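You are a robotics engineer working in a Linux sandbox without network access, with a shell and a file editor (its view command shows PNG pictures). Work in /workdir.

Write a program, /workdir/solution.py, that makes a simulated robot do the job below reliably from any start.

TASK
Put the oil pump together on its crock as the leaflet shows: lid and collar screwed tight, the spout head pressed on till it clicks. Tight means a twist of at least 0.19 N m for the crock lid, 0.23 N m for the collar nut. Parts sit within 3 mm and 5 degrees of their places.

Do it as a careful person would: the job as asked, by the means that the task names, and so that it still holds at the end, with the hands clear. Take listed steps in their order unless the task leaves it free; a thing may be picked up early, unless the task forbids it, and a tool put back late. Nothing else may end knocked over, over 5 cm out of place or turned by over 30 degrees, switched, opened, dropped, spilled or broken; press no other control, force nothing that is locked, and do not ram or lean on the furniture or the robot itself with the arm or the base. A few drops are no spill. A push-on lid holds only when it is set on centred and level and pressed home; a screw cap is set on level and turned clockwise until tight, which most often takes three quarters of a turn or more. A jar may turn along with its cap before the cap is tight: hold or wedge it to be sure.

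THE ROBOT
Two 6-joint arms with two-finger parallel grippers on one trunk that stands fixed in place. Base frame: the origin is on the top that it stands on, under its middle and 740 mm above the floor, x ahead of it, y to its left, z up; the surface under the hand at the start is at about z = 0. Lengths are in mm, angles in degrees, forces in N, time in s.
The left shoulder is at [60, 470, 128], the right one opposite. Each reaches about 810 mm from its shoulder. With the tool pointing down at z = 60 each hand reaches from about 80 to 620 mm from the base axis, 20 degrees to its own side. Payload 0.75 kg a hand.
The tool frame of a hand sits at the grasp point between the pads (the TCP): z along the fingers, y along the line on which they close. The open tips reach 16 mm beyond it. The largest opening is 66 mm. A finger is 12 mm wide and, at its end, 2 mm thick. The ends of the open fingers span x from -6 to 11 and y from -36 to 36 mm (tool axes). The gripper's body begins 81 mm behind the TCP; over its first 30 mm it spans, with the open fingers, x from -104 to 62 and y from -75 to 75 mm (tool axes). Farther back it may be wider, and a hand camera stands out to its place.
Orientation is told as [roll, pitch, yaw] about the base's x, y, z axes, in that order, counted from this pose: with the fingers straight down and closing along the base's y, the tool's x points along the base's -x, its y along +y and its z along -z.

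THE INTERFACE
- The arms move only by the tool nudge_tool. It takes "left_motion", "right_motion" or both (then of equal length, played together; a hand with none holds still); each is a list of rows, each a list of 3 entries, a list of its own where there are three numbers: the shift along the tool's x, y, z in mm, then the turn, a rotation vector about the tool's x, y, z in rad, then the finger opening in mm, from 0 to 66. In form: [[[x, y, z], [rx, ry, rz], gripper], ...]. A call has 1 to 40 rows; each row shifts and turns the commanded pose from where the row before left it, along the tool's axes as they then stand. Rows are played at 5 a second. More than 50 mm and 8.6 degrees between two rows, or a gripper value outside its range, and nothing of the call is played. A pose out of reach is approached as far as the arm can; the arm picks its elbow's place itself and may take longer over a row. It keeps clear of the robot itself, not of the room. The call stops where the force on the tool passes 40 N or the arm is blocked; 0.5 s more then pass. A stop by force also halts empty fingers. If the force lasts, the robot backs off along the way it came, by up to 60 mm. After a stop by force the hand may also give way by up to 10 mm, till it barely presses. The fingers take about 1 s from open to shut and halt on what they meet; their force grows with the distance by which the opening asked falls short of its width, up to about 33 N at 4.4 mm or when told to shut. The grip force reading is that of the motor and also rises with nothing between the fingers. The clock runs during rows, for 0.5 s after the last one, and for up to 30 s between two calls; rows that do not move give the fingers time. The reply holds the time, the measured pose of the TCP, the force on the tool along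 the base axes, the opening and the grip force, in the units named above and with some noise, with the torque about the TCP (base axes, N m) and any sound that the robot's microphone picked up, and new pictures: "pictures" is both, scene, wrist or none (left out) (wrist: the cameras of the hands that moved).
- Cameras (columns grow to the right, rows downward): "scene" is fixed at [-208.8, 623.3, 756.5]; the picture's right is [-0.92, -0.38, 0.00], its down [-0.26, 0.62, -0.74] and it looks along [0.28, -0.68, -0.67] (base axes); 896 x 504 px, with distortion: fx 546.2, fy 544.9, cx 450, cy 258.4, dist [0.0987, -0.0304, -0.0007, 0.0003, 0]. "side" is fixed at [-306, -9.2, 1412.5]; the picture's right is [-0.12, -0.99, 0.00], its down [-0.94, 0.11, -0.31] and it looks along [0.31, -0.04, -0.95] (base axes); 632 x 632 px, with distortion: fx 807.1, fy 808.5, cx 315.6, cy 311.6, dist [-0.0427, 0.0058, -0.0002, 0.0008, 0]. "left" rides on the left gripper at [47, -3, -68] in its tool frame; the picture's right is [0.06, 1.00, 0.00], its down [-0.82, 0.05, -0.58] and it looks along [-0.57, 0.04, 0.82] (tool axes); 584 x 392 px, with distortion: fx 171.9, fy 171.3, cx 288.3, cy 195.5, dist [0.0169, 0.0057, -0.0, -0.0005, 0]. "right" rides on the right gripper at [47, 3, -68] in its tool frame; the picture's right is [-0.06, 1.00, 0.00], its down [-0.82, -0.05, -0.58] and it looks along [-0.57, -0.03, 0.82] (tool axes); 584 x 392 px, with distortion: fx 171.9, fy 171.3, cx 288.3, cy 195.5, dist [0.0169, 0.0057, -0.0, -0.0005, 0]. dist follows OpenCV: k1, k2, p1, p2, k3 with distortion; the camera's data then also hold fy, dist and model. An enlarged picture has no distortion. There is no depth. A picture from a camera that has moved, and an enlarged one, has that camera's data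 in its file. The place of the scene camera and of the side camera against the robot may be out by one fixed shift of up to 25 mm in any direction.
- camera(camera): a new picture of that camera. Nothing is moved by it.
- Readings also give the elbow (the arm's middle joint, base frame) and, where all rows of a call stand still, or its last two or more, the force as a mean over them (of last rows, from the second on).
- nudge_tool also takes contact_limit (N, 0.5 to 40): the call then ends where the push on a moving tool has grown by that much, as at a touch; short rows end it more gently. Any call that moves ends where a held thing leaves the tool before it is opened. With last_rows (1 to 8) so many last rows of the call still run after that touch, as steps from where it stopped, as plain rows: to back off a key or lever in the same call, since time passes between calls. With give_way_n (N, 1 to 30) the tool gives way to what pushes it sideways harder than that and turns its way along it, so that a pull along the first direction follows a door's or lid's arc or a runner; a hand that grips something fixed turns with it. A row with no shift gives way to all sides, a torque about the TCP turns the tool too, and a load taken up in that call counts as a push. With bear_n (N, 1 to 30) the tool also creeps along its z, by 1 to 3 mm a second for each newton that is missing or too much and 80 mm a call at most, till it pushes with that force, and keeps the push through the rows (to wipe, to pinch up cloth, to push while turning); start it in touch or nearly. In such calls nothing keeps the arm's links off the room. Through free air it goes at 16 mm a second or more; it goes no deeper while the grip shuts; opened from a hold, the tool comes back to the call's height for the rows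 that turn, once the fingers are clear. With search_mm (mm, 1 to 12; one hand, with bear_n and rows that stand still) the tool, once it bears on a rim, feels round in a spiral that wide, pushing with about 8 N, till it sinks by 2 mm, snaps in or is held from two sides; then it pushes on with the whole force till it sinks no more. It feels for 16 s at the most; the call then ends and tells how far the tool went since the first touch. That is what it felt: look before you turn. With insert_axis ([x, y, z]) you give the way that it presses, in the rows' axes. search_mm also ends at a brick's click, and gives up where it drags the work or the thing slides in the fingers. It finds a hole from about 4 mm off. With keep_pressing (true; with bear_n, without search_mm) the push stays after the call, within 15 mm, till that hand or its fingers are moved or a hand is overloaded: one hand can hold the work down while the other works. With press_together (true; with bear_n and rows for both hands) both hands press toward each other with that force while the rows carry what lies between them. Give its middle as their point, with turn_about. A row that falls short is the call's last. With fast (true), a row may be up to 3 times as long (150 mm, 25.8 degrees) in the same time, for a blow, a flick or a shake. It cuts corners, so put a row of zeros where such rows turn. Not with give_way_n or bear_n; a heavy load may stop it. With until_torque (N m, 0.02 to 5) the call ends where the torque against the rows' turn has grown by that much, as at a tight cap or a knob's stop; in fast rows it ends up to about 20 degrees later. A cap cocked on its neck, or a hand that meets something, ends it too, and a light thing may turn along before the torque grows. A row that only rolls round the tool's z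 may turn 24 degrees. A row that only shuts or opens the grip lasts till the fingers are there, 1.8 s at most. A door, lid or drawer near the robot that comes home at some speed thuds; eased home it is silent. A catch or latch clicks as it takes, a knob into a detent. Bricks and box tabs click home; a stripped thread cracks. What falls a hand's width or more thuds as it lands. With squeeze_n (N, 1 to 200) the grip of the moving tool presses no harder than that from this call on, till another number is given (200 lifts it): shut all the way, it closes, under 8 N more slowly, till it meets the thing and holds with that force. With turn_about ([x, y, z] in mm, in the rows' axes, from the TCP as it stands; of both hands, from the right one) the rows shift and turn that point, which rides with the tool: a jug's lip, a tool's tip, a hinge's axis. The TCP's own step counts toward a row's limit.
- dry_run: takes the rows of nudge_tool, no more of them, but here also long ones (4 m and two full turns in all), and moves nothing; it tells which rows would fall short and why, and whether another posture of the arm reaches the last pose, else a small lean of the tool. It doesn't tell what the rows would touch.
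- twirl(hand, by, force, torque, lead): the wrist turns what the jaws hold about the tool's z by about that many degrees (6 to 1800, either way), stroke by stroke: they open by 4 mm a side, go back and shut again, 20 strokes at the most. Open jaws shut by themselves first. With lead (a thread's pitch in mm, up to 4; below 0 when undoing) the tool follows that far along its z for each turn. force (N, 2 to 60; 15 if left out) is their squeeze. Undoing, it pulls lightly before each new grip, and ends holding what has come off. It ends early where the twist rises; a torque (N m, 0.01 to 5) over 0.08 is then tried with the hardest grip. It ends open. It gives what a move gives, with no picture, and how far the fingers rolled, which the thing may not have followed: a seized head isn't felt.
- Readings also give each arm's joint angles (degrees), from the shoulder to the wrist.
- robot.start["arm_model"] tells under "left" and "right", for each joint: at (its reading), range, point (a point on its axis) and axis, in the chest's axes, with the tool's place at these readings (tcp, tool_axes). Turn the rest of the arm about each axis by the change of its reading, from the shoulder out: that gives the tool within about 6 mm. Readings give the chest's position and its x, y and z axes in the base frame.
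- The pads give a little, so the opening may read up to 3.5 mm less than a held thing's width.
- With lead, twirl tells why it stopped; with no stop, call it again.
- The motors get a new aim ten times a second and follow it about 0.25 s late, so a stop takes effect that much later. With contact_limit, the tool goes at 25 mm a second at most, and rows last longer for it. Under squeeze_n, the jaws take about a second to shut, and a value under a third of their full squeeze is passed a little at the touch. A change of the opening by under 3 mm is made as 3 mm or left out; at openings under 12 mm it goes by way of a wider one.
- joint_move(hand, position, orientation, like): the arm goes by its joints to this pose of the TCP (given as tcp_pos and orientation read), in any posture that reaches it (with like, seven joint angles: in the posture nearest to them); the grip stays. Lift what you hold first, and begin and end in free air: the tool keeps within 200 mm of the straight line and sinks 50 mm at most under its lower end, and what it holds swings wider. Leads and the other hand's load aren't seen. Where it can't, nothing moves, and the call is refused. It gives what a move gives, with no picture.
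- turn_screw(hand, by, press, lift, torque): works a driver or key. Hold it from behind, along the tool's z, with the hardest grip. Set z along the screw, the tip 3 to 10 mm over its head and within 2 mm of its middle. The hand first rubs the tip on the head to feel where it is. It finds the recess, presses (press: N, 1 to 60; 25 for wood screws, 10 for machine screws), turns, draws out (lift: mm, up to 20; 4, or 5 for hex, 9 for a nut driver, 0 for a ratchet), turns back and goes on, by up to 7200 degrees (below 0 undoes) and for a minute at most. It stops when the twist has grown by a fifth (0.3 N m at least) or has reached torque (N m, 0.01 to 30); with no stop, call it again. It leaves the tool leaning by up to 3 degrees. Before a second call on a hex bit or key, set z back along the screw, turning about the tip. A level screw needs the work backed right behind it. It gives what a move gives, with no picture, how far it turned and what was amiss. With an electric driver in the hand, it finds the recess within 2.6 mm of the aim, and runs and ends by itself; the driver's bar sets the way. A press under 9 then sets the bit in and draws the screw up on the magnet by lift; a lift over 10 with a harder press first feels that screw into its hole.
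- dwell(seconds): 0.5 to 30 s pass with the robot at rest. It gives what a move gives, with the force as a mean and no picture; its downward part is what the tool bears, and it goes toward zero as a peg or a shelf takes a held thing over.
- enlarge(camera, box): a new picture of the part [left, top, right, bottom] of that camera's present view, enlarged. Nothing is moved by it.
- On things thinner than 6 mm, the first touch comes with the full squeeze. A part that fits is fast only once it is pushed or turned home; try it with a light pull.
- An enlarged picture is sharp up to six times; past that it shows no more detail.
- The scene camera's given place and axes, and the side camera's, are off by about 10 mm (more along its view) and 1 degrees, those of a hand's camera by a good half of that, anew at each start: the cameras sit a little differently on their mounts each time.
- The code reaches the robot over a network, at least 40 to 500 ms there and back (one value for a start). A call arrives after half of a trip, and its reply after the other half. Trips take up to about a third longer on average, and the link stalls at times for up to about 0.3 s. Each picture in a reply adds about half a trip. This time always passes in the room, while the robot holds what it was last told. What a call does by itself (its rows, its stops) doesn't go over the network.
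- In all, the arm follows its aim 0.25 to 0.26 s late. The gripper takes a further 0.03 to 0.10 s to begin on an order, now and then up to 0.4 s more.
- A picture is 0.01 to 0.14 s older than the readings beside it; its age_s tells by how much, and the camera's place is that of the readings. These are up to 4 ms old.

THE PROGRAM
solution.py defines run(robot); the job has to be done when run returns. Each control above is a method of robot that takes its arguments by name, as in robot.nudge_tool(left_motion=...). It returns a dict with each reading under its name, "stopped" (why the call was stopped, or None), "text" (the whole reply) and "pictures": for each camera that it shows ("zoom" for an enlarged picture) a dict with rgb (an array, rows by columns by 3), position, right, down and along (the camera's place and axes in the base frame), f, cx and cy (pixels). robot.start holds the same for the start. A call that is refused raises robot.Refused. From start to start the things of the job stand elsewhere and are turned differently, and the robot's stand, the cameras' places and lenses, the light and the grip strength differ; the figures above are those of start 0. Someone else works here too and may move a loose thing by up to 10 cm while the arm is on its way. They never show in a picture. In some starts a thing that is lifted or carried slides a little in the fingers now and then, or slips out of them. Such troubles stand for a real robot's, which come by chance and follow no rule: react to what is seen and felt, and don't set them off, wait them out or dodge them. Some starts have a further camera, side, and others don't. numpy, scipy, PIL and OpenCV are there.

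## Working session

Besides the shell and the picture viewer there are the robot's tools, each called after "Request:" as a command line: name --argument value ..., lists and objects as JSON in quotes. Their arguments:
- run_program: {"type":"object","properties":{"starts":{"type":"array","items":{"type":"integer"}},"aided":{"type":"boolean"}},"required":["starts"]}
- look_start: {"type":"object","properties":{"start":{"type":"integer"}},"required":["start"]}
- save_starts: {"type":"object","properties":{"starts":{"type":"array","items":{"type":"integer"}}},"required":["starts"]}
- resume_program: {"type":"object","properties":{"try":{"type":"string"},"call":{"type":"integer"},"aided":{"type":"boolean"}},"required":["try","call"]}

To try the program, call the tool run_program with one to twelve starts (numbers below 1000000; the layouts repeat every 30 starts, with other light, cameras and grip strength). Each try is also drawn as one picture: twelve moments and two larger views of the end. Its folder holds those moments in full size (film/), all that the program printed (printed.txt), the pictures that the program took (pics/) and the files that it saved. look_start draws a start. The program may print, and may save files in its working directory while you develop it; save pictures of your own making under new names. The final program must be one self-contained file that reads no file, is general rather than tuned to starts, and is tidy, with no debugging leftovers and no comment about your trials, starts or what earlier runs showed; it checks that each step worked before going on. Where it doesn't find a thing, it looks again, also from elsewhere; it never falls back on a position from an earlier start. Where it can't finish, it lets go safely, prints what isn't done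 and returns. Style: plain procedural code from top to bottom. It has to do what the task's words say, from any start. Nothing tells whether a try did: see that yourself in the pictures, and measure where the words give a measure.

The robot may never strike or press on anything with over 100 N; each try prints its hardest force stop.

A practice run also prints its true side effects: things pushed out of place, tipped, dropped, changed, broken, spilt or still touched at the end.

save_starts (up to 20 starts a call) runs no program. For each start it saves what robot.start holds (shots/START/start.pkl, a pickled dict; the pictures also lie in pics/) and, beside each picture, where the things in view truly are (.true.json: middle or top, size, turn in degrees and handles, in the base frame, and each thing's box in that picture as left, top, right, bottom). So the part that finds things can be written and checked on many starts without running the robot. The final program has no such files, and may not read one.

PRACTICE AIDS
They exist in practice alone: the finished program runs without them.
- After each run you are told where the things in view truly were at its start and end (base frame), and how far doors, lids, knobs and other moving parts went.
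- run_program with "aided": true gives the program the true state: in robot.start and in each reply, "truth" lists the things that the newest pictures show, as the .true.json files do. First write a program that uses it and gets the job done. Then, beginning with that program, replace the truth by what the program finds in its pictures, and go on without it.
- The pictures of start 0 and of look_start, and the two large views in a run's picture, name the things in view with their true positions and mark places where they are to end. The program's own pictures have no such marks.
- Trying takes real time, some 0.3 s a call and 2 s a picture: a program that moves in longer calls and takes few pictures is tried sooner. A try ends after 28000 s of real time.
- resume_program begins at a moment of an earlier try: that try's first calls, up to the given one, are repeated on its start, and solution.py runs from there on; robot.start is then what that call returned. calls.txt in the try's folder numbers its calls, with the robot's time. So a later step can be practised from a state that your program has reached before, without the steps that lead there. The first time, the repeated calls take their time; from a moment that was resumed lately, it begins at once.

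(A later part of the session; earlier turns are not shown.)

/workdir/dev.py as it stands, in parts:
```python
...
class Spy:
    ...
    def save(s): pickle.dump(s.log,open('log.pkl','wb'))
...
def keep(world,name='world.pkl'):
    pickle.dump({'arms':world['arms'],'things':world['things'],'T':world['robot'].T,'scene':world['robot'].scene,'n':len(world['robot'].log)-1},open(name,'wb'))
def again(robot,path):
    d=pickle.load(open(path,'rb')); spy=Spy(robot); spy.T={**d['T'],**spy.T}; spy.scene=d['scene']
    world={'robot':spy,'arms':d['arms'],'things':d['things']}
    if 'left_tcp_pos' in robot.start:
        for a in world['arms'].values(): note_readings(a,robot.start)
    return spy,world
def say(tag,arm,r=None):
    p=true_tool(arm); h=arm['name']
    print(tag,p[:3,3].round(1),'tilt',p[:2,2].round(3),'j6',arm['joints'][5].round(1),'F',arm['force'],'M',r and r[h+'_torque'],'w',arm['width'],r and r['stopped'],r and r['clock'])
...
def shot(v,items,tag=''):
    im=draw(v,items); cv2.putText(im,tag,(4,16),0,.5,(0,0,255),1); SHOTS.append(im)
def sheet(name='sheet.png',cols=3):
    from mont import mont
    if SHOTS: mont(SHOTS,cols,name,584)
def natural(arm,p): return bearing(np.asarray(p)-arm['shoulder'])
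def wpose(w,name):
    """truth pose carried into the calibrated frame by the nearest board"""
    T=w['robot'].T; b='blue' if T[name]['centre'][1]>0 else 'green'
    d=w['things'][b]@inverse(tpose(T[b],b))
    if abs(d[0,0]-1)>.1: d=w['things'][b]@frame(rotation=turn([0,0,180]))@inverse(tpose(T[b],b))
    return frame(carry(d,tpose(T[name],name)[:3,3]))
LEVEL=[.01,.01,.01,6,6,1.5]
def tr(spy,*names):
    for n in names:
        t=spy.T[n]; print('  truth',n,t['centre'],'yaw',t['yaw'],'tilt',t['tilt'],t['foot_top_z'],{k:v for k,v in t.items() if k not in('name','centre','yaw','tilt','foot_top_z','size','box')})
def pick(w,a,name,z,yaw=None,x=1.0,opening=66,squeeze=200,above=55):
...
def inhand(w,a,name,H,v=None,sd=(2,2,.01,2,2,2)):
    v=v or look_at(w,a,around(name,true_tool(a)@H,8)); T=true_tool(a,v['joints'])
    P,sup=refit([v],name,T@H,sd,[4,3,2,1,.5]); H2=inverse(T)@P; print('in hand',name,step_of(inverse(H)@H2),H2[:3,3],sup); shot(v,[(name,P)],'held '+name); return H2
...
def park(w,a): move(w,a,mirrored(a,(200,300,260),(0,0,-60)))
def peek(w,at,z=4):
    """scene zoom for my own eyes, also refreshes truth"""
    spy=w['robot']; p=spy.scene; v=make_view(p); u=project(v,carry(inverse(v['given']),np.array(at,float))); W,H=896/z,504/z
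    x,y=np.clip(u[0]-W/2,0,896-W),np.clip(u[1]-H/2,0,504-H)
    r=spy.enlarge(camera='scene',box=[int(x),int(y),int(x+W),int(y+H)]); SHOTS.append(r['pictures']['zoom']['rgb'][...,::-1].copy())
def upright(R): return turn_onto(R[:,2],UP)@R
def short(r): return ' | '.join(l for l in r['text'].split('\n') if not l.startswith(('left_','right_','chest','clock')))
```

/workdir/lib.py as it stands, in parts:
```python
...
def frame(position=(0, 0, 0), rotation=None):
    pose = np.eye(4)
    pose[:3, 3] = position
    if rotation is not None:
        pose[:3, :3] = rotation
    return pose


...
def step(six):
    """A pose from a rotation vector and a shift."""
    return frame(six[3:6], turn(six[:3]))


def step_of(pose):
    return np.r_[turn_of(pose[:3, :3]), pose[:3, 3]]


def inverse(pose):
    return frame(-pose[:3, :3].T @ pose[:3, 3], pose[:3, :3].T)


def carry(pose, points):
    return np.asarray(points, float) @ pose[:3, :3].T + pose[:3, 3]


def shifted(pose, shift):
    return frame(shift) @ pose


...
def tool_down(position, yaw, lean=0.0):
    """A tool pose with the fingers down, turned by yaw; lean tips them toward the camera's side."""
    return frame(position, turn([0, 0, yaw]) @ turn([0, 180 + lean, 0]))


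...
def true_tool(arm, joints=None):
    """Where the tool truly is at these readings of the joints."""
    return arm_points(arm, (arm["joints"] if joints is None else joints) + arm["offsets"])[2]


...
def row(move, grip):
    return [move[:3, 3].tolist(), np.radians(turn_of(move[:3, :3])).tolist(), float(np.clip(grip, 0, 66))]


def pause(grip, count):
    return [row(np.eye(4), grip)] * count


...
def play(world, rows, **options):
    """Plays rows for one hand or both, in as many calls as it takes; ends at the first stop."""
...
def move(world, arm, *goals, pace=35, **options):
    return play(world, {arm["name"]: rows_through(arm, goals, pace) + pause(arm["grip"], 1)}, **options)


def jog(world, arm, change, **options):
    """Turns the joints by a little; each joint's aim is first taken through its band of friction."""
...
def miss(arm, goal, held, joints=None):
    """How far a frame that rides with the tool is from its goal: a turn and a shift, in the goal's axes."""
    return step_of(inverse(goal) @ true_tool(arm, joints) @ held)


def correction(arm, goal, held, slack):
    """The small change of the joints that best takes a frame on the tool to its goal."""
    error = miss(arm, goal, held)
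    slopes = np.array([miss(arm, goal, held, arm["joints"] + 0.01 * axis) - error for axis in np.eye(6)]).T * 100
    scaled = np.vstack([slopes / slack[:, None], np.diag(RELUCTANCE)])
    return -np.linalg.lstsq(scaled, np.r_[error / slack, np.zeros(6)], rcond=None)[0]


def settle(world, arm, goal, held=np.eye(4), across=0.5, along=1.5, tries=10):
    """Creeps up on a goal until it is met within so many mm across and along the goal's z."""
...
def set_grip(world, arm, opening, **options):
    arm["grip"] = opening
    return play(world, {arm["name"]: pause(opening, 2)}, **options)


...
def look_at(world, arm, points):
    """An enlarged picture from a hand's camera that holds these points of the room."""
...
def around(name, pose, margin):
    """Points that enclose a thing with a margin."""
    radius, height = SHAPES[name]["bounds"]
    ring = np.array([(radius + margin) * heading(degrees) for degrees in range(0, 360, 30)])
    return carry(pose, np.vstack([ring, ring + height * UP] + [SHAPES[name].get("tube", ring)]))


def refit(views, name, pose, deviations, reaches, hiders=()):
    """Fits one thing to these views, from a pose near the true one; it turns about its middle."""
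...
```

Request:
run_program --starts '[1]' --aided true

```text
start 1: the program ran to its end; ended at 102 s after 70 calls; force stops 0; side effects: none; picture: runs/011_start1/film.png
truly, at the start (base frame, mm): pump barrel middle [170.0, -296.0, 68.0], turned -62.0 degrees; valve ball middle [283.0, -202.0, 17.0], turned 152.0 degrees; pump spring middle [157.0, -171.0, 34.0], turned 83.0 degrees; piston rod middle [117.0, -290.0, 56.0], turned -90.0 degrees; crock lid middle [227.0, 220.0, 31.0], turned -90.0 degrees; collar nut middle [131.0, 85.0, 11.0], turned -100.0 degrees; spout head middle [6.0, 307.0, 17.0], turned -67.0 degrees; oil pump leaflet middle [435.0, -29.0, 133.0], turned -97.0 degrees; stoneware crock middle [187.0, -20.0, 54.0], turned -90.0 degrees; blue drying board middle [167.0, 220.0, 4.0], turned -90.0 degrees; green drying board middle [167.0, -250.0, 15.0], turned -90.0 degrees
truly, at the end (base frame, mm): pump barrel middle [170.0, -296.0, 68.0], turned -62.0 degrees; valve ball middle [283.0, -202.0, 17.0], turned 152.0 degrees; pump spring middle [157.0, -171.0, 34.0], turned 83.0 degrees; piston rod middle [117.0, -290.0, 56.0], turned -90.0 degrees; crock lid middle [187.0, -20.0, 122.0], turned 101.0 degrees; collar nut middle [131.0, 85.0, 11.0], turned -100.0 degrees; spout head middle [7.0, 307.0, 17.0], turned -67.0 degrees; stoneware crock middle [187.0, -20.0, 54.0], turned -90.0 degrees; green drying board middle [167.0, -250.0, 15.0], turned -90.0 degrees; oil pump leaflet middle [435.0, -29.0, 133.0], turned -97.0 degrees; blue drying board middle [167.0, 220.0, 4.0], turned -90.0 degrees; napkin middle [362.0, -571.0, 16.0], its own corners [[402.0, -603.0, 1.0], [350.0, -662.0, 16.0], [258.0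, -541.0, 1.0], [460.0, -445.0, 1.0]], 34% lying open
d [187.0, -20.0, 125.0] yaw 11.0 tilt 0 [102.0, 148.0] {}
  truth crock [187.0, -20.0, 54.0] yaw -90.0 tilt 0 [0.0, 108.0] {}
turn [186.2 -24.6 138.6] tilt [-0.01  0.  ] j6 87.6 F [-1.9  9.1 12.5] M [0.01, 0.13, 0.11] w 53.0 None 65.0
[  0.05  -0.21 -29.6    1.73  -0.01   5.17] left joints allow a turn about the tool's z of: [260.0, -80.0]
turn [186.3 -25.  137.9] tilt [-0.    0.01] j6 57.7 F [-5.1 17.6  7.9] M [-0.21, -0.09, 0.06] w 53.0 None 66.2
[ -0.03  -0.2  -59.63   1.72  -0.38   4.44] left joints allow a turn about the tool's z of: [230.0, -110.0]
turn [186.1 -25.3 137.5] tilt [0. 0.] j6 27.7 F [-1.1  3.8 14.6] M [0.5, 0.07, 0.07] w 53.0 None 67.4
[ -0.22  -0.14 -89.78   1.59  -0.65   4.01] left joints allow a turn about the tool's z of: [200.0, -140.0]
turn [185.7 -25.6 137.2] tilt [0.   0.01] j6 -2.3 F [-4.5 13.8  8.6] M [-0.07, -0.15, 0.04] w 53.0 None 68.6
[  -0.06   -0.07 -119.82    1.38   -0.62    3.71] left joints allow a turn about the tool's z of: [170.0, -170.0]
turn [185.1 -25.7 136.7] tilt [0.   0.01] j6 -32.1 F [ 0.9 -1.9 17.1] M [0.21, 0.0, 0.09] w 53.0 None 69.8
[   0.08   -0.05 -149.69    1.15   -0.51    3.3 ] left joints allow a turn about the tool's z of: [140.0, -200.0]
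turn [184.6 -25.7 136.3] tilt [0.   0.01] j6 -62.4 F [-4.2 14.4  4.5] M [-0.43, -0.45, 0.04] w 53.0 None 71.1
[ -0.52  -0.24 179.98   0.94  -0.15   2.89] left joints allow a turn about the tool's z of: [110.0, -230.0]
turn [184.4 -25.2 135.9] tilt [-0.    0.01] j6 -92.0 F [-1.6  4.  15. ] M [0.07, 0.16, 0.1] w 53.0 None 72.3
[ -0.46  -0.51 150.42   0.99   0.05   2.41] left joints allow a turn about the tool's z of: [80.0, -260.0]
turn [184.8 -24.9 135.5] tilt [-0.    0.01] j6 -122.5 F [ 0.5 -5.9 17.8] M [0.6, 0.01, 0.11] w 53.0 None 73.5
[ -0.59  -0.64 119.99   1.03  -0.07   2.09] left joints allow a turn about the tool's z of: [50.0, -290.0]
  truth lid [187.0, -20.0, 123.0] yaw 131.0 tilt 0 [100.0, 146.0] {}
  truth crock [187.0, -20.0, 54.0] yaw -90.0 tilt 0 [0.0, 108.0] {}
stopped: the force on the tool changed by as much as was asked; the commanded pose is now the measured one | fingers rolled: 30.0 | strokes: 1
twirled [183.8 -23.9 173.9] tilt [-0.01  0.03] j6 -174.9 F [-3.9 11.5 -6.3] M [-0.33, -0.14, -0.04] w 65.9 the force on the tool changed by as much as was asked; the commanded pose is now the measured one 99.2
  truth lid [187.0, -20.0, 122.0] yaw 101.0 tilt 0 [99.0, 145.0] {}
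  truth crock [187.0, -20.0, 54.0] yaw -90.0 tilt 0 [0.0, 108.0] {}
KEPT 70
```

```bash
cd /workdir && head -22 runs/011_start1/printed.txt | cut -c1-220; tail -8 runs/011_start1/calls.txt | cut -c1-200
```

```text
crock by left [185.48 -26.09   0.67] 0.5950064349067915
seen lid [229.88 213.88   9.97] 0.6213729289806028
settled True 4 [-0.15  0.02  0.24  0.26 -0.01  0.09]
gripped [229.9 213.1  46. ] tilt [0. 0.] j6 -3.1 F [ 2.2 -2.1  7.1] M [0.13, 0.46, 0.06] w 53.0 None 40.0
32.6
lifted [228.  216.2  76.7] tilt [-0.01  0.02] j6 -3.4 F [-0.6  0.7 -9.4] M [-0.29, -0.2, 0.03] w 53.0 None 41.4
in hand lid [-0.21 -0.11 -0.   -0.11  0.13 -0.26] [ 0.77  0.34 36.28] 0.6707890948129822
False 10 [ 0.14 -0.44 -0.02  0.64  0.39 -2.51]
KEPT 49
112.2 [-0.12 -0.   -0.03 -0.64 -0.79  1.11] [  5.7 -18.7   2.3]
109.7 [-0.07 -0.09  0.01  0.4  -0.56 -0.5 ] [  5.5 -21.8   3.1]
107.2 [-0.17  0.08  0.02 -0.26 -0.82  1.5 ] [ 1.1 -4.7  2.1]
104.7 [ 0.23  0.2   0.03 -0.4   0.76  2.89] [ 2.1 -7.7  3.8]
102.2 [ 0.16 -0.08  0.07  0.82  0.59  1.63] [  3.7 -10.1  10.3]
99.7 [0.09 0.23 0.09 1.24 0.21 3.25] [ 3.  -7.2 13.3]
97.2 [0.04 0.32 0.09 1.45 0.02 5.65] [-1.5  5.9 22. ]
  truth lid [187.0, -20.0, 125.0] yaw 11.0 tilt 0 [102.0, 148.0] {}
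  truth crock [187.0, -20.0, 54.0] yaw -90.0 tilt 0 [0.0, 108.0] {}
turn [186.2 -24.6 138.6] tilt [-0.01  0.  ] j6 87.6 F [-1.9  9.1 12.5] M [0.01, 0.13, 0.11] w 53.0 None 65.0
[  0.05  -0.21 -29.6    1.73  -0.01   5.17] left joints allow a turn about the tool's z of: [260.0, -80.0]
turn [186.3 -25.  137.9] tilt [-0.    0.01] j6 57.7 F [-5.1 17.6  7.9] M [-0.21, -0.09, 0.06] w 53.0 None 66.2
[ -0.03  -0.2  -59.63   1.72  -0.38   4.44] left joints allow a turn about the tool's z of: [230.0, -110.0]
63 71.1 s nudge_tool
64 72.3 s nudge_tool
65 73.5 s nudge_tool
66 73.6 s enlarge
67 99.2 s twirl
68 99.3 s enlarge
69 100.3 s nudge_tool
70 101.5 s nudge_tool
```

View /workdir/runs/011_start1/sheet.png

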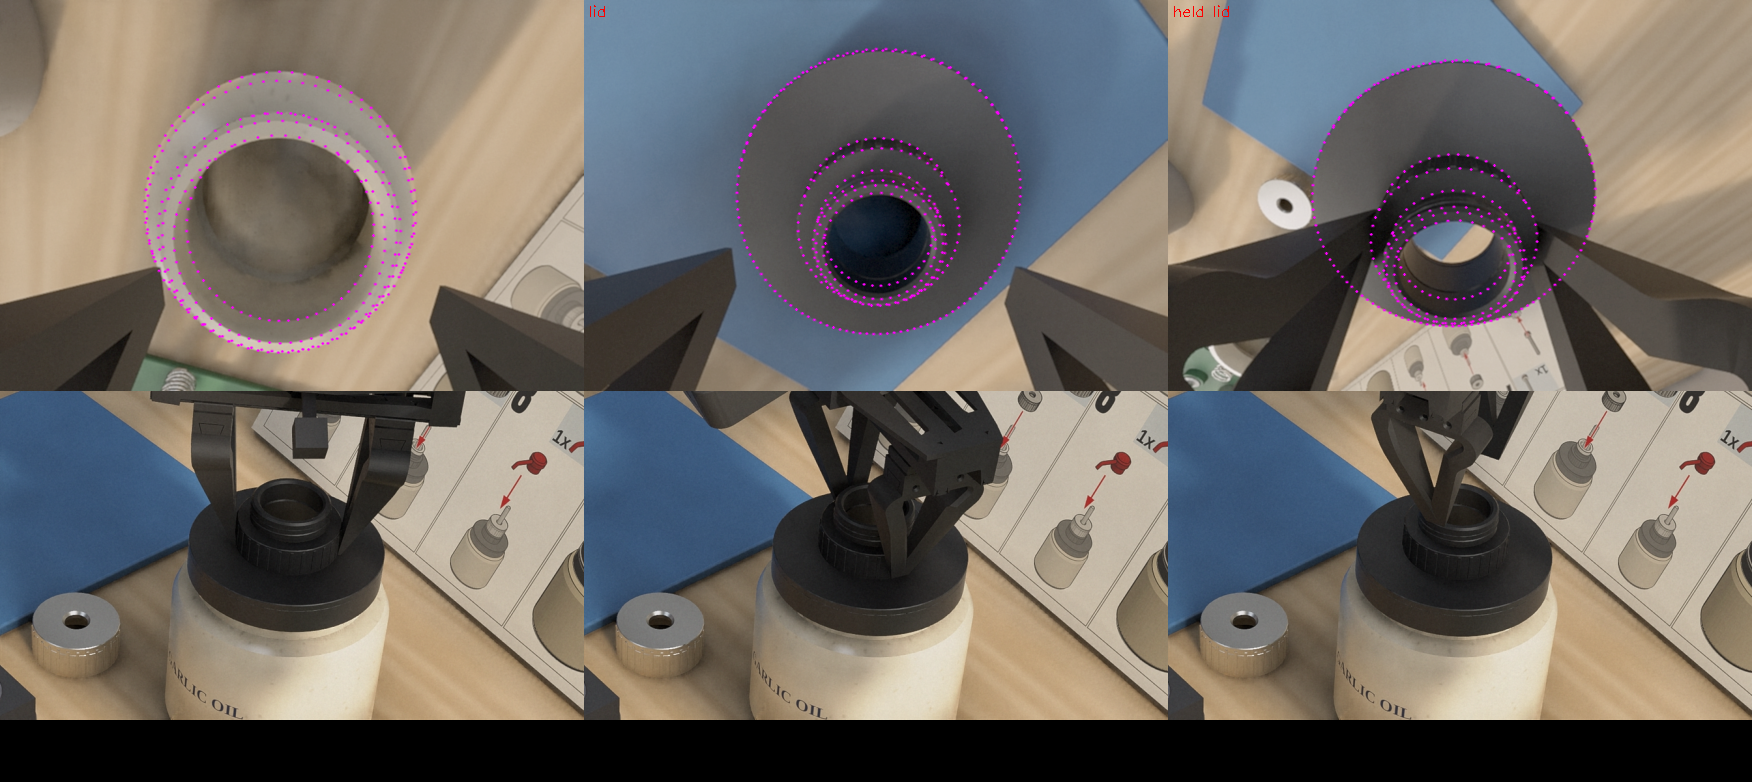

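```bash
cd /workdir && cat > solution.py <<'E'
import sys; sys.path.insert(0,'/workdir')
from dev import *
def run(robot):
    spy,w=again(robot,'/workdir/runs/011_start1/world2.pkl'); L,R=w['arms']['left'],w['arms']['right']
    try:
        C=w['things']['crock']; c=C[:3,3]; yaw=natural(L,c)
        move(w,L,tool_down(c+[0,0,200],yaw+150))
        P=frame(c+[0,0,99]); v=look_at(w,L,around('lid',P,10)); P,sup=refit([v],'lid',P,[1,1,.01,3,3,3],[4,2,1,.5]); print(step_of(P),sup); shot(v,[('lid',P)])
        G=tool_down(P[:3,3]+[0,0,37],yaw+150); move(w,L,shifted(G,[0,0,8]),pace=15); print(settle(w,L,G,across=.7,along=1))
        set_grip(w,L,0); r=set_grip(w,L,0); say('grip',L,r); keep(w); print('KEPT',len(spy.log)-1)
        for i in range(5):
            r=play(w,{'left':[row(step([0,0,3,0,0,0]),0)]*20},bear_n=5,until_torque=.1); say('turn',L,r); print(short(r))
            if r['stopped']: break
        peek(w,c+[0,0,115]); tr(spy,'lid','crock')
        for i in range(16):
            r=play(w,{'left':[row(step([0,0,1.5,0,0,0]),0)]+pause(0,2)}); say('step',L,r)
            if r['left_torque'][2]>.6: break
        peek(w,c+[0,0,115]); tr(spy,'lid','crock')
        set_grip(w,L,66); move(w,L,shifted(true_tool(L),[0,0,60])); keep(w,'world2.pkl'); print('KEPT',len(spy.log)-1)
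    finally: spy.save(); sheet()
E
```

```text
(no output)
```

Request:
resume_program --try "011_start1" --call 70 --aided true

```text
start 1: the program ran to its end; ended at 166 s after 35 calls; force stops 0; side effects: none; picture: runs/012_start1/film.png
truly, at the start (base frame, mm): pump barrel middle [170.0, -296.0, 68.0], turned -62.0 degrees; valve ball middle [283.0, -202.0, 17.0], turned 152.0 degrees; pump spring middle [157.0, -171.0, 34.0], turned 83.0 degrees; piston rod middle [117.0, -290.0, 56.0], turned -90.0 degrees; crock lid middle [227.0, 220.0, 31.0], turned -90.0 degrees; collar nut middle [131.0, 85.0, 11.0], turned -100.0 degrees; spout head middle [6.0, 307.0, 17.0], turned -67.0 degrees; oil pump leaflet middle [435.0, -29.0, 133.0], turned -97.0 degrees; stoneware crock middle [187.0, -20.0, 54.0], turned -90.0 degrees; blue drying board middle [167.0, 220.0, 4.0], turned -90.0 degrees; green drying board middle [167.0, -250.0, 15.0], turned -90.0 degrees
truly, at the end (base frame, mm): pump barrel middle [170.0, -296.0, 68.0], turned -62.0 degrees; valve ball middle [283.0, -202.0, 17.0], turned 152.0 degrees; pump spring middle [157.0, -171.0, 34.0], turned 83.0 degrees; piston rod middle [117.0, -290.0, 56.0], turned -90.0 degrees; crock lid middle [188.0, -21.0, 119.0], turned 135.0 degrees; collar nut middle [131.0, 85.0, 11.0], turned -100.0 degrees; spout head middle [7.0, 307.0, 17.0], turned -67.0 degrees; stoneware crock middle [188.0, -21.0, 54.0], turned -90.0 degrees; oil pump leaflet middle [435.0, -29.0, 133.0], turned -97.0 degrees; green drying board middle [167.0, -250.0, 15.0], turned -90.0 degrees; blue drying board middle [167.0, 220.0, 4.0], turned -90.0 degrees; napkin middle [362.0, -571.0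, 16.0], its own corners [[402.0, -603.0, 1.0], [350.0, -662.0, 16.0], [258.0, -541.0, 1.0], [460.0, -445.0, 1.0]], 34% lying open
 w 53.0 None 134.6
left joints allow a turn about the tool's z of: [140.0, -200.0]
turn [184.3 -25.2 132.5] tilt [-0.01 -0.02] j6 -92.4 F [-0.4 -3.9 15.9] M [0.65, 0.44, 0.11] w 53.0 None 139.1
left joints allow a turn about the tool's z of: [80.0, -260.0]
turn [184.8 -24.2 131.6] tilt [-0.   -0.02] j6 -152.4 F [-1.8  0.7 19.3] M [0.46, 0.23, 0.07] w 53.0 None 143.7
left joints allow a turn about the tool's z of: [20.0, -320.0]
  truth lid [187.0, -21.0, 119.0] yaw 161.0 tilt 0 [96.0, 142.0] {}
  truth crock [187.0, -21.0, 54.0] yaw -90.0 tilt 0 [0.0, 108.0] {}
step [184.8 -24.2 131.6] tilt [ 0.   -0.02] j6 -153.8 F [-2.6  6.1 15.5] M [0.38, 0.05, 0.08] w 53.0 None 145.2
step [184.8 -24.2 131.5] tilt [ 0.   -0.02] j6 -155.2 F [-0.9  3.3 17.5] M [0.46, 0.13, 0.07] w 53.0 None 146.3
step [184.9 -24.2 131.5] tilt [ 0.   -0.02] j6 -156.7 F [-2.   4.7 17. ] M [0.43, 0.12, 0.11] w 53.0 None 147.5
step [184.9 -24.2 131.5] tilt [ 0.   -0.02] j6 -158.3 F [-4.3 11.8 14.6] M [0.09, 0.0, 0.09] w 53.0 None 148.7
step [185.  -24.2 131.5] tilt [ 0.   -0.02] j6 -160.0 F [-2.4  6.  17.5] M [0.43, 0.11, 0.09] w 52.8 None 149.9
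step [185.  -24.2 131.5] tilt [ 0.   -0.02] j6 -161.3 F [-2.6  3.4 16.8] M [0.39, 0.12, 0.05] w 52.8 None 151.2
step [185.  -24.3 131.5] tilt [ 0.   -0.02] j6 -162.9 F [-3.1  5.8 15.9] M [0.27, 0.11, 0.08] w 52.8 None 152.4
step [185.1 -24.3 131.5] tilt [ 0.   -0.02] j6 -164.3 F [-2.4  4.  17.1] M [0.41, 0.08, 0.08] w 52.8 None 153.6
step [185.1 -24.3 131.5] tilt [ 0.   -0.02] j6 -165.8 F [-1.1  4.6 17.1] M [0.39, 0.12, 0.12] w 52.8 None 154.8
step [185.2 -24.3 131.4] tilt [ 0.   -0.02] j6 -167.4 F [-2.1  4.1 16.3] M [0.41, 0.11, 0.12] w 52.8 None 156.0
step [185.2 -24.3 131.4] tilt [ 0.   -0.02] j6 -168.9 F [-3.2  7.2 14. ] M [0.21, 0.08, 0.11] w 52.8 None 157.1
step [185.3 -24.3 131.4] tilt [ 0.   -0.02] j6 -170.5 F [-2.5  5.4 14.4] M [0.25, 0.12, 0.07] w 52.8 None 158.3
step [185.3 -24.4 131.4] tilt [ 0.   -0.02] j6 -171.6 F [-2.2  6.2 15.1] M [0.27, 0.14, 0.1] w 52.8 None 159.5
step [185.3 -24.4 131.3] tilt [ 0.   -0.02] j6 -173.4 F [-0.4 -1.1 17.4] M [0.43, 0.2, 0.09] w 52.8 None 160.7
step [185.4 -24.3 131.4] tilt [ 0.   -0.02] j6 -174.6 F [-1.1 -0.1 17.1] M [0.44, 0.12, 0.08] w 52.8 None 161.9
step [185.4 -24.3 131.4] tilt [ 0.   -0.02] j6 -174.7 F [-1.3  0.  16.5] M [0.42, 0.16, 0.1] w 52.8 None 163.1
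  truth lid [188.0, -21.0, 119.0] yaw 138.0 tilt 0 [96.0, 142.0] {}
  truth crock [188.0, -21.0, 54.0] yaw -90.0 tilt 0 [0.0, 108.0] {}
KEPT 35
```

```bash
cd /workdir && ls runs | tail -2; head -22 runs/012*/printed.txt | cut -c1-200
```

```text
011_start1
012_start1
[  0.36  -0.63  -0.   185.3  -24.28  99.31] 0.5679397181237441
True
grip [185.7 -24.1 137. ] tilt [0. 0.] j6 147.1 F [-4.1 11.9 -0.1] M [-0.39, -0.29, 0.02] w 53.0 None 119.2
KEPT 10
turn [186.8 -24.6 135.5] tilt [-0.   -0.02] j6 87.7 F [ 0.6 -8.2 14.9] M [0.71, 0.49, 0.11] w 53.0 None 125.4
left joints allow a turn about the tool's z of: [260.0, -80.0]
turn [186.5 -25.5 135. ] tilt [ 0.   -0.02] j6 27.6 F [ 0.8 -7.  17.2] M [0.38, 0.19, 0.04] w 53.0 None 130.0
left joints allow a turn about the tool's z of: [200.0, -140.0]
turn [185.1 -26.  133.8] tilt [-0.   -0.02] j6 -32.3 F [-0.5 -2.8 15. ] M [0.42, 0.51, 0.06] w 53.0 None 134.6
left joints allow a turn about the tool's z of: [140.0, -200.0]
turn [184.3 -25.2 132.5] tilt [-0.01 -0.02] j6 -92.4 F [-0.4 -3.9 15.9] M [0.65, 0.44, 0.11] w 53.0 None 139.1
left joints allow a turn about the tool's z of: [80.0, -260.0]
turn [184.8 -24.2 131.6] tilt [-0.   -0.02] j6 -152.4 F [-1.8  0.7 19.3] M [0.46, 0.23, 0.07] w 53.0 None 143.7
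left joints allow a turn about the tool's z of: [20.0, -320.0]
  truth lid [187.0, -21.0, 119.0] yaw 161.0 tilt 0 [96.0, 142.0] {}
  truth crock [187.0, -21.0, 54.0] yaw -90.0 tilt 0 [0.0, 108.0] {}
step [184.8 -24.2 131.6] tilt [ 0.   -0.02] j6 -153.8 F [-2.6  6.1 15.5] M [0.38, 0.05, 0.08] w 53.0 None 145.2
step [184.8 -24.2 131.5] tilt [ 0.   -0.02] j6 -155.2 F [-0.9  3.3 17.5] M [0.46, 0.13, 0.07] w 53.0 None 146.3
step [184.9 -24.2 131.5] tilt [ 0.   -0.02] j6 -156.7 F [-2.   4.7 17. ] M [0.43, 0.12, 0.11] w 53.0 None 147.5
step [184.9 -24.2 131.5] tilt [ 0.   -0.02] j6 -158.3 F [-4.3 11.8 14.6] M [0.09, 0.0, 0.09] w 53.0 None 148.7
step [185.  -24.2 131.5] tilt [ 0.   -0.02] j6 -160.0 F [-2.4  6.  17.5] M [0.43, 0.11, 0.09] w 52.8 None 149.9
step [185.  -24.2 131.5] tilt [ 0.   -0.02] j6 -161.3 F [-2.6  3.4 16.8] M [0.39, 0.12, 0.05] w 52.8 None 151.2
```

```bash
cd /workdir && (head -2; echo; tail -2) < runs/012_start1/calls.txt; tail -1 runs/012_start1/calls.txt; sed -i 's#011_start1/world2#012_start1/world2#; s/P=frame(c+\[0,0,99\])/P=frame(c+[0,0,96])/' solution.py; sed -i "s/^        for i in range(16):/        for i in range(10):/" solution.py
```

```text
1 1.6 s nudge_tool
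2 3.2 s nudge_tool

104 164.4 s nudge_tool
105 165.6 s nudge_tool
105 165.6 s nudge_tool
```

Request:
resume_program --try "012_start1" --call 105 --aided true

```text
start 1: the program ran to its end; ended at 212 s after 28 calls; force stops 0; side effects: none; picture: runs/013_start1/film.png
truly, at the start (base frame, mm): pump barrel middle [170.0, -296.0, 68.0], turned -62.0 degrees; valve ball middle [283.0, -202.0, 17.0], turned 152.0 degrees; pump spring middle [157.0, -171.0, 34.0], turned 83.0 degrees; piston rod middle [117.0, -290.0, 56.0], turned -90.0 degrees; crock lid middle [227.0, 220.0, 31.0], turned -90.0 degrees; collar nut middle [131.0, 85.0, 11.0], turned -100.0 degrees; spout head middle [6.0, 307.0, 17.0], turned -67.0 degrees; oil pump leaflet middle [435.0, -29.0, 133.0], turned -97.0 degrees; stoneware crock middle [187.0, -20.0, 54.0], turned -90.0 degrees; blue drying board middle [167.0, 220.0, 4.0], turned -90.0 degrees; green drying board middle [167.0, -250.0, 15.0], turned -90.0 degrees
truly, at the end (base frame, mm): pump barrel middle [170.0, -296.0, 68.0], turned -62.0 degrees; valve ball middle [283.0, -202.0, 17.0], turned 152.0 degrees; pump spring middle [157.0, -171.0, 34.0], turned 83.0 degrees; piston rod middle [117.0, -290.0, 56.0], turned -90.0 degrees; crock lid middle [188.0, -21.0, 117.0], turned 16.0 degrees; collar nut middle [131.0, 85.0, 11.0], turned -100.0 degrees; spout head middle [7.0, 307.0, 17.0], turned -67.0 degrees; stoneware crock middle [188.0, -21.0, 54.0], turned -91.0 degrees; green drying board middle [167.0, -250.0, 15.0], turned -90.0 degrees; oil pump leaflet middle [435.0, -29.0, 133.0], turned -97.0 degrees; blue drying board middle [167.0, 220.0, 4.0], turned -90.0 degrees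; napkin middle [362.0, -571.0, 16.0], its own corners [[402.0, -603.0, 1.0], [350.0, -662.0, 16.0], [258.0, -541.0, 1.0], [460.0, -445.0, 1.0]], 34% lying open
[ -0.06  -0.64   0.   185.6  -25.2   95.92] 0.6784610376510196
True
grip [185.6 -26.1 133.5] tilt [ 0.   -0.01] j6 147.0 F [-2.5  7.8 -0.4] M [-0.38, -0.14, 0.01] w 53.0 None 185.7
KEPT 12
turn [185.5 -25.9 132.3] tilt [-0.   -0.02] j6 87.3 F [ 1.4 -6.9 17.6] M [0.65, 0.26, 0.12] w 53.0 None 192.3
left joints allow a turn about the tool's z of: [260.0, -80.0]
turn [185.5 -25.5 131.5] tilt [-0.   -0.02] j6 38.5 F [-0.1 -1.2  1.9] M [-0.07, -0.1, -0.08] w 53.0 stopped in row 17 (left hand): the torque grew by the amount asked; the commanded pose is now the measured one 197.1
left joints allow a turn about the tool's z of: [210.0, -130.0] | stopped in row 17 (left hand): the torque grew by the amount asked; the commanded pose is now the measured one
  truth lid [188.0, -21.0, 117.0] yaw 27.0 tilt 0 [94.0, 140.0] {}
  truth crock [188.0, -21.0, 54.0] yaw -90.0 tilt 0 [0.0, 108.0] {}
step [185.5 -25.5 131.5] tilt [-0.   -0.02] j6 38.5 F [ 0.  -2.3  1.1] M [0.19, -0.11, 0.1] w 53.0 None 198.4
step [185.5 -25.4 131.5] tilt [-0.   -0.02] j6 37.8 F [  3.3 -12.6   6.8] M [0.53, 0.0, 0.28] w 53.0 None 199.5
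step [185.5 -25.4 131.5] tilt [-0.   -0.02] j6 36.6 F [-0.2  0.2  1.8] M [0.31, -0.08, 0.25] w 53.0 None 200.9
step [185.5 -25.4 131.5] tilt [-0.   -0.02] j6 35.2 F [ 0.8 -7.3  4.6] M [0.58, -0.09, 0.32] w 53.0 None 202.0
step [185.4 -25.4 131.5] tilt [-0.   -0.02] j6 33.6 F [-2.9  8.5 -3.8] M [-0.34, 0.05, 0.33] w 53.0 None 203.2
step [185.4 -25.4 131.5] tilt [-0.   -0.02] j6 32.2 F [-0.7  0.6  1.4] M [0.26, -0.1, 0.35] w 53.0 None 204.4
step [185.5 -25.4 131.5] tilt [-0.   -0.02] j6 31.0 F [-1.9  4.6 -2.4] M [-0.25, 0.03, 0.36] w 53.0 None 205.6
step [185.5 -25.3 131.4] tilt [-0.   -0.02] j6 29.5 F [ 1.1 -5.9  3. ] M [0.49, -0.11, 0.38] w 53.0 None 206.7
step [185.5 -25.3 131.4] tilt [-0.   -0.02] j6 28.3 F [-2.   5.9 -1.9] M [-0.22, 0.05, 0.41] w 53.0 None 207.9
step [185.5 -25.3 131.4] tilt [-0.   -0.02] j6 26.9 F [-2.5  4.5 -1.5] M [-0.18, 0.11, 0.42] w 53.0 None 209.1
  truth lid [188.0, -21.0, 117.0] yaw 16.0 tilt 0 [94.0, 140.0] {}
  truth crock [188.0, -21.0, 54.0] yaw -91.0 tilt 0 [0.0, 108.0] {}
KEPT 28
```

```bash
cd /workdir && head -9 runs/013*/printed.txt | cut -c1-200
```

```text
[ -0.06  -0.64   0.   185.6  -25.2   95.92] 0.6784610376510196
True
grip [185.6 -26.1 133.5] tilt [ 0.   -0.01] j6 147.0 F [-2.5  7.8 -0.4] M [-0.38, -0.14, 0.01] w 53.0 None 185.7
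KEPT 12
turn [185.5 -25.9 132.3] tilt [-0.   -0.02] j6 87.3 F [ 1.4 -6.9 17.6] M [0.65, 0.26, 0.12] w 53.0 None 192.3
left joints allow a turn about the tool's z of: [260.0, -80.0]
turn [185.5 -25.5 131.5] tilt [-0.   -0.02] j6 38.5 F [-0.1 -1.2  1.9] M [-0.07, -0.1, -0.08] w 53.0 stopped in row 17 (left hand): the torque grew by the amount asked; the commanded pose is now the m
left joints allow a turn about the tool's z of: [210.0, -130.0] | stopped in row 17 (left hand): the torque grew by the amount asked; the commanded pose is now the measured one
  truth lid [188.0, -21.0, 117.0] yaw 27.0 tilt 0 [94.0, 140.0] {}
```

```bash
cd /workdir && cat >> dev.py <<'E'
def lower(w,a,goal,H,n,dz=2.5,quit=3.5):
    out=[]
    for i in range(n):
        goal=shifted(goal,[0,0,-dz]); r=jog(w,a,correction(a,goal,H,np.array([0.5,0.5,1,.15,.15,.4]))); m=miss(a,goal,H); out.append([round(goal[2,3],1),*m[3:].round(1).tolist(),float(a['force'][2])])
        if m[5]>quit or r['stopped']: break
    print(' lower',str(out).replace('np.float64','').replace(',','')); return goal
def target(w,a,name,P,sd=LEVEL,hiders=()):
    v=look_at(w,a,around(name,P,10)); P,sup=refit([v],name,P,sd,[4,2,1,.5],hiders); print('target',name,step_of(P),sup); shot(v,[(name,P)]); return P
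def bring(w,a,H,at,yaw,tol=.5):
    goal=frame(at,upright((tool_down(at,yaw)@H)[:3,:3]))
    move(w,a,shifted(goal,[0,0,25])@inverse(H),shifted(goal,[0,0,3])@inverse(H),pace=20)
    n=len(w['robot'].log); print('settle',settle(w,a,goal,H,across=tol,along=2),len(w['robot'].log)-n,miss(a,goal,H)); return goal
E
cat > solution.py <<'E'
import sys; sys.path.insert(0,'/workdir')
from dev import *
def run(robot):
    spy,w=again(robot,'/workdir/runs/013_start1/world2.pkl'); L,R=w['arms']['left'],w['arms']['right']
    try:
        move(w,L,shifted(true_tool(L),[0,0,70])); park(w,L)
        C=wpose(w,'crock'); c=C[:3,3]; yaw=natural(R,c)
        move(w,R,tool_down(c+[0,0,290],yaw),tool_down(c+[0,0,200],yaw))
        P=target(w,R,'lid',frame(c+[0,0,94]),[.01,.01,.01,6,6,3]); c=P[:3,3]; w['things']['lid']=P
        move(w,R,tool_down(c+[0,0,190],yaw))
        H=pick(w,R,'barrel',121,x=3,squeeze=15)
        move(w,R,shifted(true_tool(R),[0,0,130])); H=inhand(w,R,'barrel',H)
        goal=bring(w,R,H,c+[0,0,52],yaw,1); goal=lower(w,R,goal,H,5,4)
        move(w,R,shifted(goal,[0,0,-85])@inverse(H),pace=12); say('in',R); print(carry(true_tool(R)@H,[0,0,0])-c); peek(w,c+[0,0,60]); tr(spy,'barrel')
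        set_grip(w,R,60); move(w,R,shifted(true_tool(R),[0,0,50])); peek(w,c+[0,0,60]); tr(spy,'barrel')
        B=target(w,R,'barrel',frame(c+[0,0,-67]),[.01,.01,.01,3,3,3],[('lid',P)]); b=carry(B,[0,0,120]); w['things']['barrel']=B
        keep(w,'w1.pkl'); print('KEPT',len(spy.log)-1)
        H=pick(w,R,'ball',19,x=3.5,opening=40,squeeze=10)
        move(w,R,shifted(true_tool(R),[0,0,150])); H=inhand(w,R,'ball',H,sd=[.01,.01,.01,2,2,2])
        goal=bring(w,R,H,b+[0,0,5],yaw,1); set_grip(w,R,30); move(w,R,shifted(true_tool(R),[0,0,50])); 
        v=look_at(w,R,around('barrel',B,5)); shot(v,[]); tr(spy,'ball')
        keep(w,'w2.pkl'); print('KEPT',len(spy.log)-1)
        H=pick(w,R,'spring',52,x=3,opening=50,squeeze=8)
        move(w,R,shifted(true_tool(R),[0,0,130])); H=inhand(w,R,'spring',H)
        goal=bring(w,R,H,b+[0,0,5],yaw); goal=lower(w,R,goal,H,12); peek(w,c+[0,0,60]); tr(spy,'spring')
        set_grip(w,R,36); move(w,R,shifted(true_tool(R),[0,0,50])); v=look_at(w,R,around('barrel',B,5)); shot(v,[]); tr(spy,'spring','ball')
        keep(w,'w3.pkl'); print('KEPT',len(spy.log)-1)
        H=pick(w,R,'rod',90,x=3,opening=40,squeeze=15)
        move(w,R,shifted(true_tool(R),[0,0,130])); H=inhand(w,R,'rod',H)
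        goal=bring(w,R,H,b+[0,0,5],yaw); goal=lower(w,R,goal,H,6); goal=lower(w,R,goal,H,7,5); peek(w,c+[0,0,60]); tr(spy,'rod')
        set_grip(w,R,36); move(w,R,shifted(true_tool(R),[0,0,50])); v=look_at(w,R,around('barrel',B,5)); shot(v,[]); peek(w,c+[0,0,60]); tr(spy,'spring','ball','rod','barrel')
        keep(w,'w4.pkl'); print('KEPT',len(spy.log)-1)
    finally: spy.save(); sheet(cols=4)
E
```

```text
(no output)
```

Request:
resume_program --try "013_start1" --call 133 --aided true

```text
start 1: the program ran to its end; ended at 345 s after 114 calls; force stops 0; side effects: none; picture: runs/014_start1/film.png
truly, at the start (base frame, mm): pump barrel middle [170.0, -296.0, 68.0], turned -62.0 degrees; valve ball middle [283.0, -202.0, 17.0], turned 152.0 degrees; pump spring middle [157.0, -171.0, 34.0], turned 83.0 degrees; piston rod middle [117.0, -290.0, 56.0], turned -90.0 degrees; crock lid middle [227.0, 220.0, 31.0], turned -90.0 degrees; collar nut middle [131.0, 85.0, 11.0], turned -100.0 degrees; spout head middle [6.0, 307.0, 17.0], turned -67.0 degrees; oil pump leaflet middle [435.0, -29.0, 133.0], turned -97.0 degrees; stoneware crock middle [187.0, -20.0, 54.0], turned -90.0 degrees; blue drying board middle [167.0, 220.0, 4.0], turned -90.0 degrees; green drying board middle [167.0, -250.0, 15.0], turned -90.0 degrees
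truly, at the end (base frame, mm): pump barrel middle [187.0, -21.0, 88.0], turned -46.0 degrees; valve ball middle [187.0, -21.0, 40.0], turned -179.0 degrees; pump spring middle [271.0, 32.0, 12.0], turned -64.0 degrees; piston rod middle [188.0, -21.0, 100.0], turned -92.0 degrees; crock lid middle [188.0, -21.0, 117.0], turned 16.0 degrees; collar nut middle [131.0, 85.0, 11.0], turned -100.0 degrees; spout head middle [7.0, 307.0, 17.0], turned -67.0 degrees; stoneware crock middle [188.0, -21.0, 54.0], turned -91.0 degrees; blue drying board middle [167.0, 220.0, 4.0], turned -90.0 degrees; oil pump leaflet middle [435.0, -29.0, 133.0], turned -97.0 degrees; green drying board middle [167.0, -250.0, 15.0], turned -90.0 degrees
0.25, -0.28, -0.01] w 16.8 None 266.4
in hand ball [ 0.   -0.   -0.    0.57  0.2   0.27] [ 3.18 -0.19 19.64] 0.756921416584351
settle True 2 [-0.2  -0.04  0.19  1.02 -0.47 -1.14]
  truth ball [188.0, -21.0, 40.0] yaw -179.0 tilt 31 [27.0, 53.0] {}
KEPT 51
seen spring [ 158.71 -169.26   -2.88] 0.7357139401262686
settled True 4 [-0.08  0.05  0.16  0.29 -0.74  0.28]
gripped [ 159.2 -166.8   47.8] tilt [-0. -0.] j6 -3.3 F [-1.2 -3.   4.9] M [0.07, 0.09, -0.03] w 22.7 None 286.9
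7.8
lifted [ 158.5 -169.    79.9] tilt [-0.01 -0.02] j6 -3.9 F [-0.5  0.8 -6.6] M [0.32, -0.19, 0.04] w 22.7 None 288.2
in hand spring [ 0.56 -0.96  0.    1.36  1.02 -1.73] [ 0.97 -1.29 52.36] 0.8328520143660126
settle True 3 [-0.16  0.04  0.06  0.24 -0.28  0.4 ]
 lower [[(153.1) -0.4 -2.1 0.3 4.5] [(150.6) -0.0 -0.5 -1.6 3.9] [(148.1) -0.6 -0.2 -0.1 3.9] [(145.6) -0.5 0.0 1.9 3.6] [(143.1) -0.1 -0.1 1.0 4.2] [(140.6) 0.2 0.3 1.5 4.9] [(138.1) 1.7 -0.1 0.2 3.3] [(135.6) 0.9 -1.2 0.7 4.6] [(133.1) 0.9 0.3 2.8 6.2] [(130.6) 1.7 1.8 3.5 9.9] [(128.1) 0.2 0.3 1.2 11.0] [(125.6) -0.3 0.2 2.8 8.1]]
  truth spring [186.0, -24.0, 174.0] yaw 89.0 tilt 7 [146.0, 201.0] {}
  truth spring [271.0, 32.0, 12.0] yaw -64.0 tilt 90 [-5.0, 28.0] {}
  truth ball [188.0, -21.0, 40.0] yaw -179.0 tilt 31 [27.0, 53.0] {}
KEPT 82
seen rod [ 116.11 -292.23   11.35] 0.6099156291845523
settled True 5 [ 0.19 -0.05 -0.36 -0.83 -0.2   0.14]
gripped [ 116.9 -289.6  101.8] tilt [-0.  0.] j6 -4.2 F [0.9 3.6 0.1] M [0.36, -0.01, -0.04] w 10.9 None 321.6
14.7
lifted [ 116.7 -290.4  136. ] tilt [-0.   -0.01] j6 -3.8 F [ 0.6  1.8 -6.7] M [0.4, -0.03, -0.08] w 10.9 None 322.9
in hand rod [ 2.44 -0.58 -0.    0.75  3.06  0.29] [-0.02 -0.01 90.14] 0.643230071079981
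settle True 1 [-0.64  0.27 -0.18 -0.42  0.2  -0.59]
 lower [[(153.1) -0.1 0.9 0.8 8.0] [(150.6) -0.3 0.7 0.2 8.6] [(148.1) -0.0 -0.5 1.6 6.8] [(145.6) 0.5 0.3 -1.1 6.7] [(143.1) -0.1 0.2 -0.1 7.1] [(140.6) 1.0 0.5 0.7 4.4]]
 lower [[(135.6) 0.7 0.1 0.7 6.6] [(130.6) -0.1 0.0 -0.5 6.4] [(125.6) -0.2 -0.1 0.1 5.7] [(120.6) 0.1 -0.6 0.2 4.6] [(115.6) 1.0 -0.2 0.7 4.3] [(110.6) 0.5 -0.6 0.3 3.7] [(105.6) 0.3 -0.3 0.4 3.5]]
  truth rod [188.0, -21.0, 149.0] yaw -90.0 tilt 1 [101.0, 197.0] {}
  truth spring [271.0, 32.0, 12.0] yaw -64.0 tilt 90 [-5.0, 28.0] {}
  truth ball [187.0, -21.0, 40.0] yaw -179.0 tilt 31 [27.0, 53.0] {}
  truth rod [188.0, -21.0, 100.0] yaw -92.0 tilt 0 [52.0, 147.0] {}
  truth barrel [187.0, -21.0, 88.0] yaw -46.0 tilt 0 [28.0, 148.0] {}
KEPT 114
```

```bash
cd /workdir && head -34 runs/014*/printed.txt | cut -c1-400
```

```text
target lid [  0.01   0.01   0.   189.07 -23.47  95.87] 0.6394194679311137
seen barrel [ 169.43 -298.49    9.01] 0.571928285429216
settled True 5 [-0.06 -0.12 -0.14  0.77  0.2   0.66]
gripped [ 170.2 -296.3  129.3] tilt [0. 0.] j6 -3.9 F [-0.6 -0.6 -0.7] M [0.21, -0.08, -0.01] w 39.0 None 232.0
12.5
lifted [ 169.2 -296.6  164.9] tilt [-0.01 -0.01] j6 -3.4 F [ 1.1  0.9 -6. ] M [0.37, -0.1, -0.02] w 39.0 None 233.4
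in hand barrel [ 0.39 -0.18  0.    0.19  1.24 -0.38] [  1.37  -0.18 120.71] 0.5817099329584904
settle True 1 [-0.97  0.46  0.22  0.04  0.86  0.89]
 lower [[(143.9) -1.1 -0.5 0.3 9.6] [(139.9) -0.0 -0.3 -0.0 8.2] [(135.9) 0.4 0.4 1.0 8.0] [(131.9) -0.2 0.3 -0.7 7.2] [(127.9) -0.9 0.0 -0.8 7.1]]
in [189.9 -22.9 164.6] tilt [-0.01 -0.  ] j6 -4.2 F [ 4.1 17.   2.1] M None w 39.0 None None
[  0.02  -1.06 -51.97]
  truth barrel [188.0, -22.0, 102.0] yaw -46.0 tilt 0 [42.0, 162.0] {}
  truth barrel [187.0, -21.0, 88.0] yaw -46.0 tilt 0 [28.0, 148.0] {}
target barrel [  0.     0.     0.   188.67 -23.76  30.65] 0.6869465336048955
KEPT 30
seen ball [ 283.4  -204.35    8.93] 0.6200847919756579
settled True 8 [ 0.08  0.04 -0.05  0.26 -0.38 -0.02]
gripped [ 285.9 -201.6   28.8] tilt [0. 0.] j6 -3.4 F [0.9 2.6 0.7] M [-0.31, 0.13, 0.07] w 16.8 None 265.0
7.6
lifted [ 285.6 -202.    66.8] tilt [0. 0.] j6 -3.7 F [ 0.8  1.8 -8. ] M [0.25, -0.28, -0.01] w 16.8 None 266.4
in hand ball [ 0.   -0.   -0.    0.57  0.2   0.27] [ 3.18 -0.19 19.64] 0.756921416584351
settle True 2 [-0.2  -0.04  0.19  1.02 -0.47 -1.14]
  truth ball [188.0, -21.0, 40.0] yaw -179.0 tilt 31 [27.0, 53.0] {}
KEPT 51
seen spring [ 158.71 -169.26   -2.88] 0.7357139401262686
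settled True 4 [-0.08  0.05  0.16  0.29 -0.74  0.28]
gripped [ 159.2 -166.8   47.8] tilt [-0. -0.] j6 -3.3 F [-1.2 -3.   4.9] M [0.07, 0.09, -0.03] w 22.7 None 286.9
7.8
lifted [ 158.5 -169.    79.9] tilt [-0.01 -0.02] j6 -3.9 F [-0.5  0.8 -6.6] M [0.32, -0.19, 0.04] w 22.7 None 288.2
in hand spring [ 0.56 -0.96  0.    1.36  1.02 -1.73] [ 0.97 -1.29 52.36] 0.8328520143660126
settle True 3 [-0.16  0.04  0.06  0.24 -0.28  0.4 ]
 lower [[(153.1) -0.4 -2.1 0.3 4.5] [(150.6) -0.0 -0.5 -1.6 3.9] [(148.1) -0.6 -0.2 -0.1 3.9] [(145.6) -0.5 0.0 1.9 3.6] [(143.1) -0.1 -0.1 1.0 4.2] [(140.6) 0.2 0.3 1.5 4.9] [(138.1) 1.7 -0.1 0.2 3.3] [(135.6) 0.9 -1.2 0.7 4.6] [(133.1) 0.9 0.3 2.8 6.2] [(130.6) 1.7 1.8 3.5 9.9] [(128.1) 0.2 0.3 1.2 11.0] [(125.6) -0.3 0.2 2.8 8.1]]
  truth spring [186.0, -24.0, 174.0] yaw 89.0 tilt 7 [146.0, 201.0] {}
  truth spring [271.0, 32.0, 12.0] yaw -64.0 tilt 90 [-5.0, 28.0] {}
```

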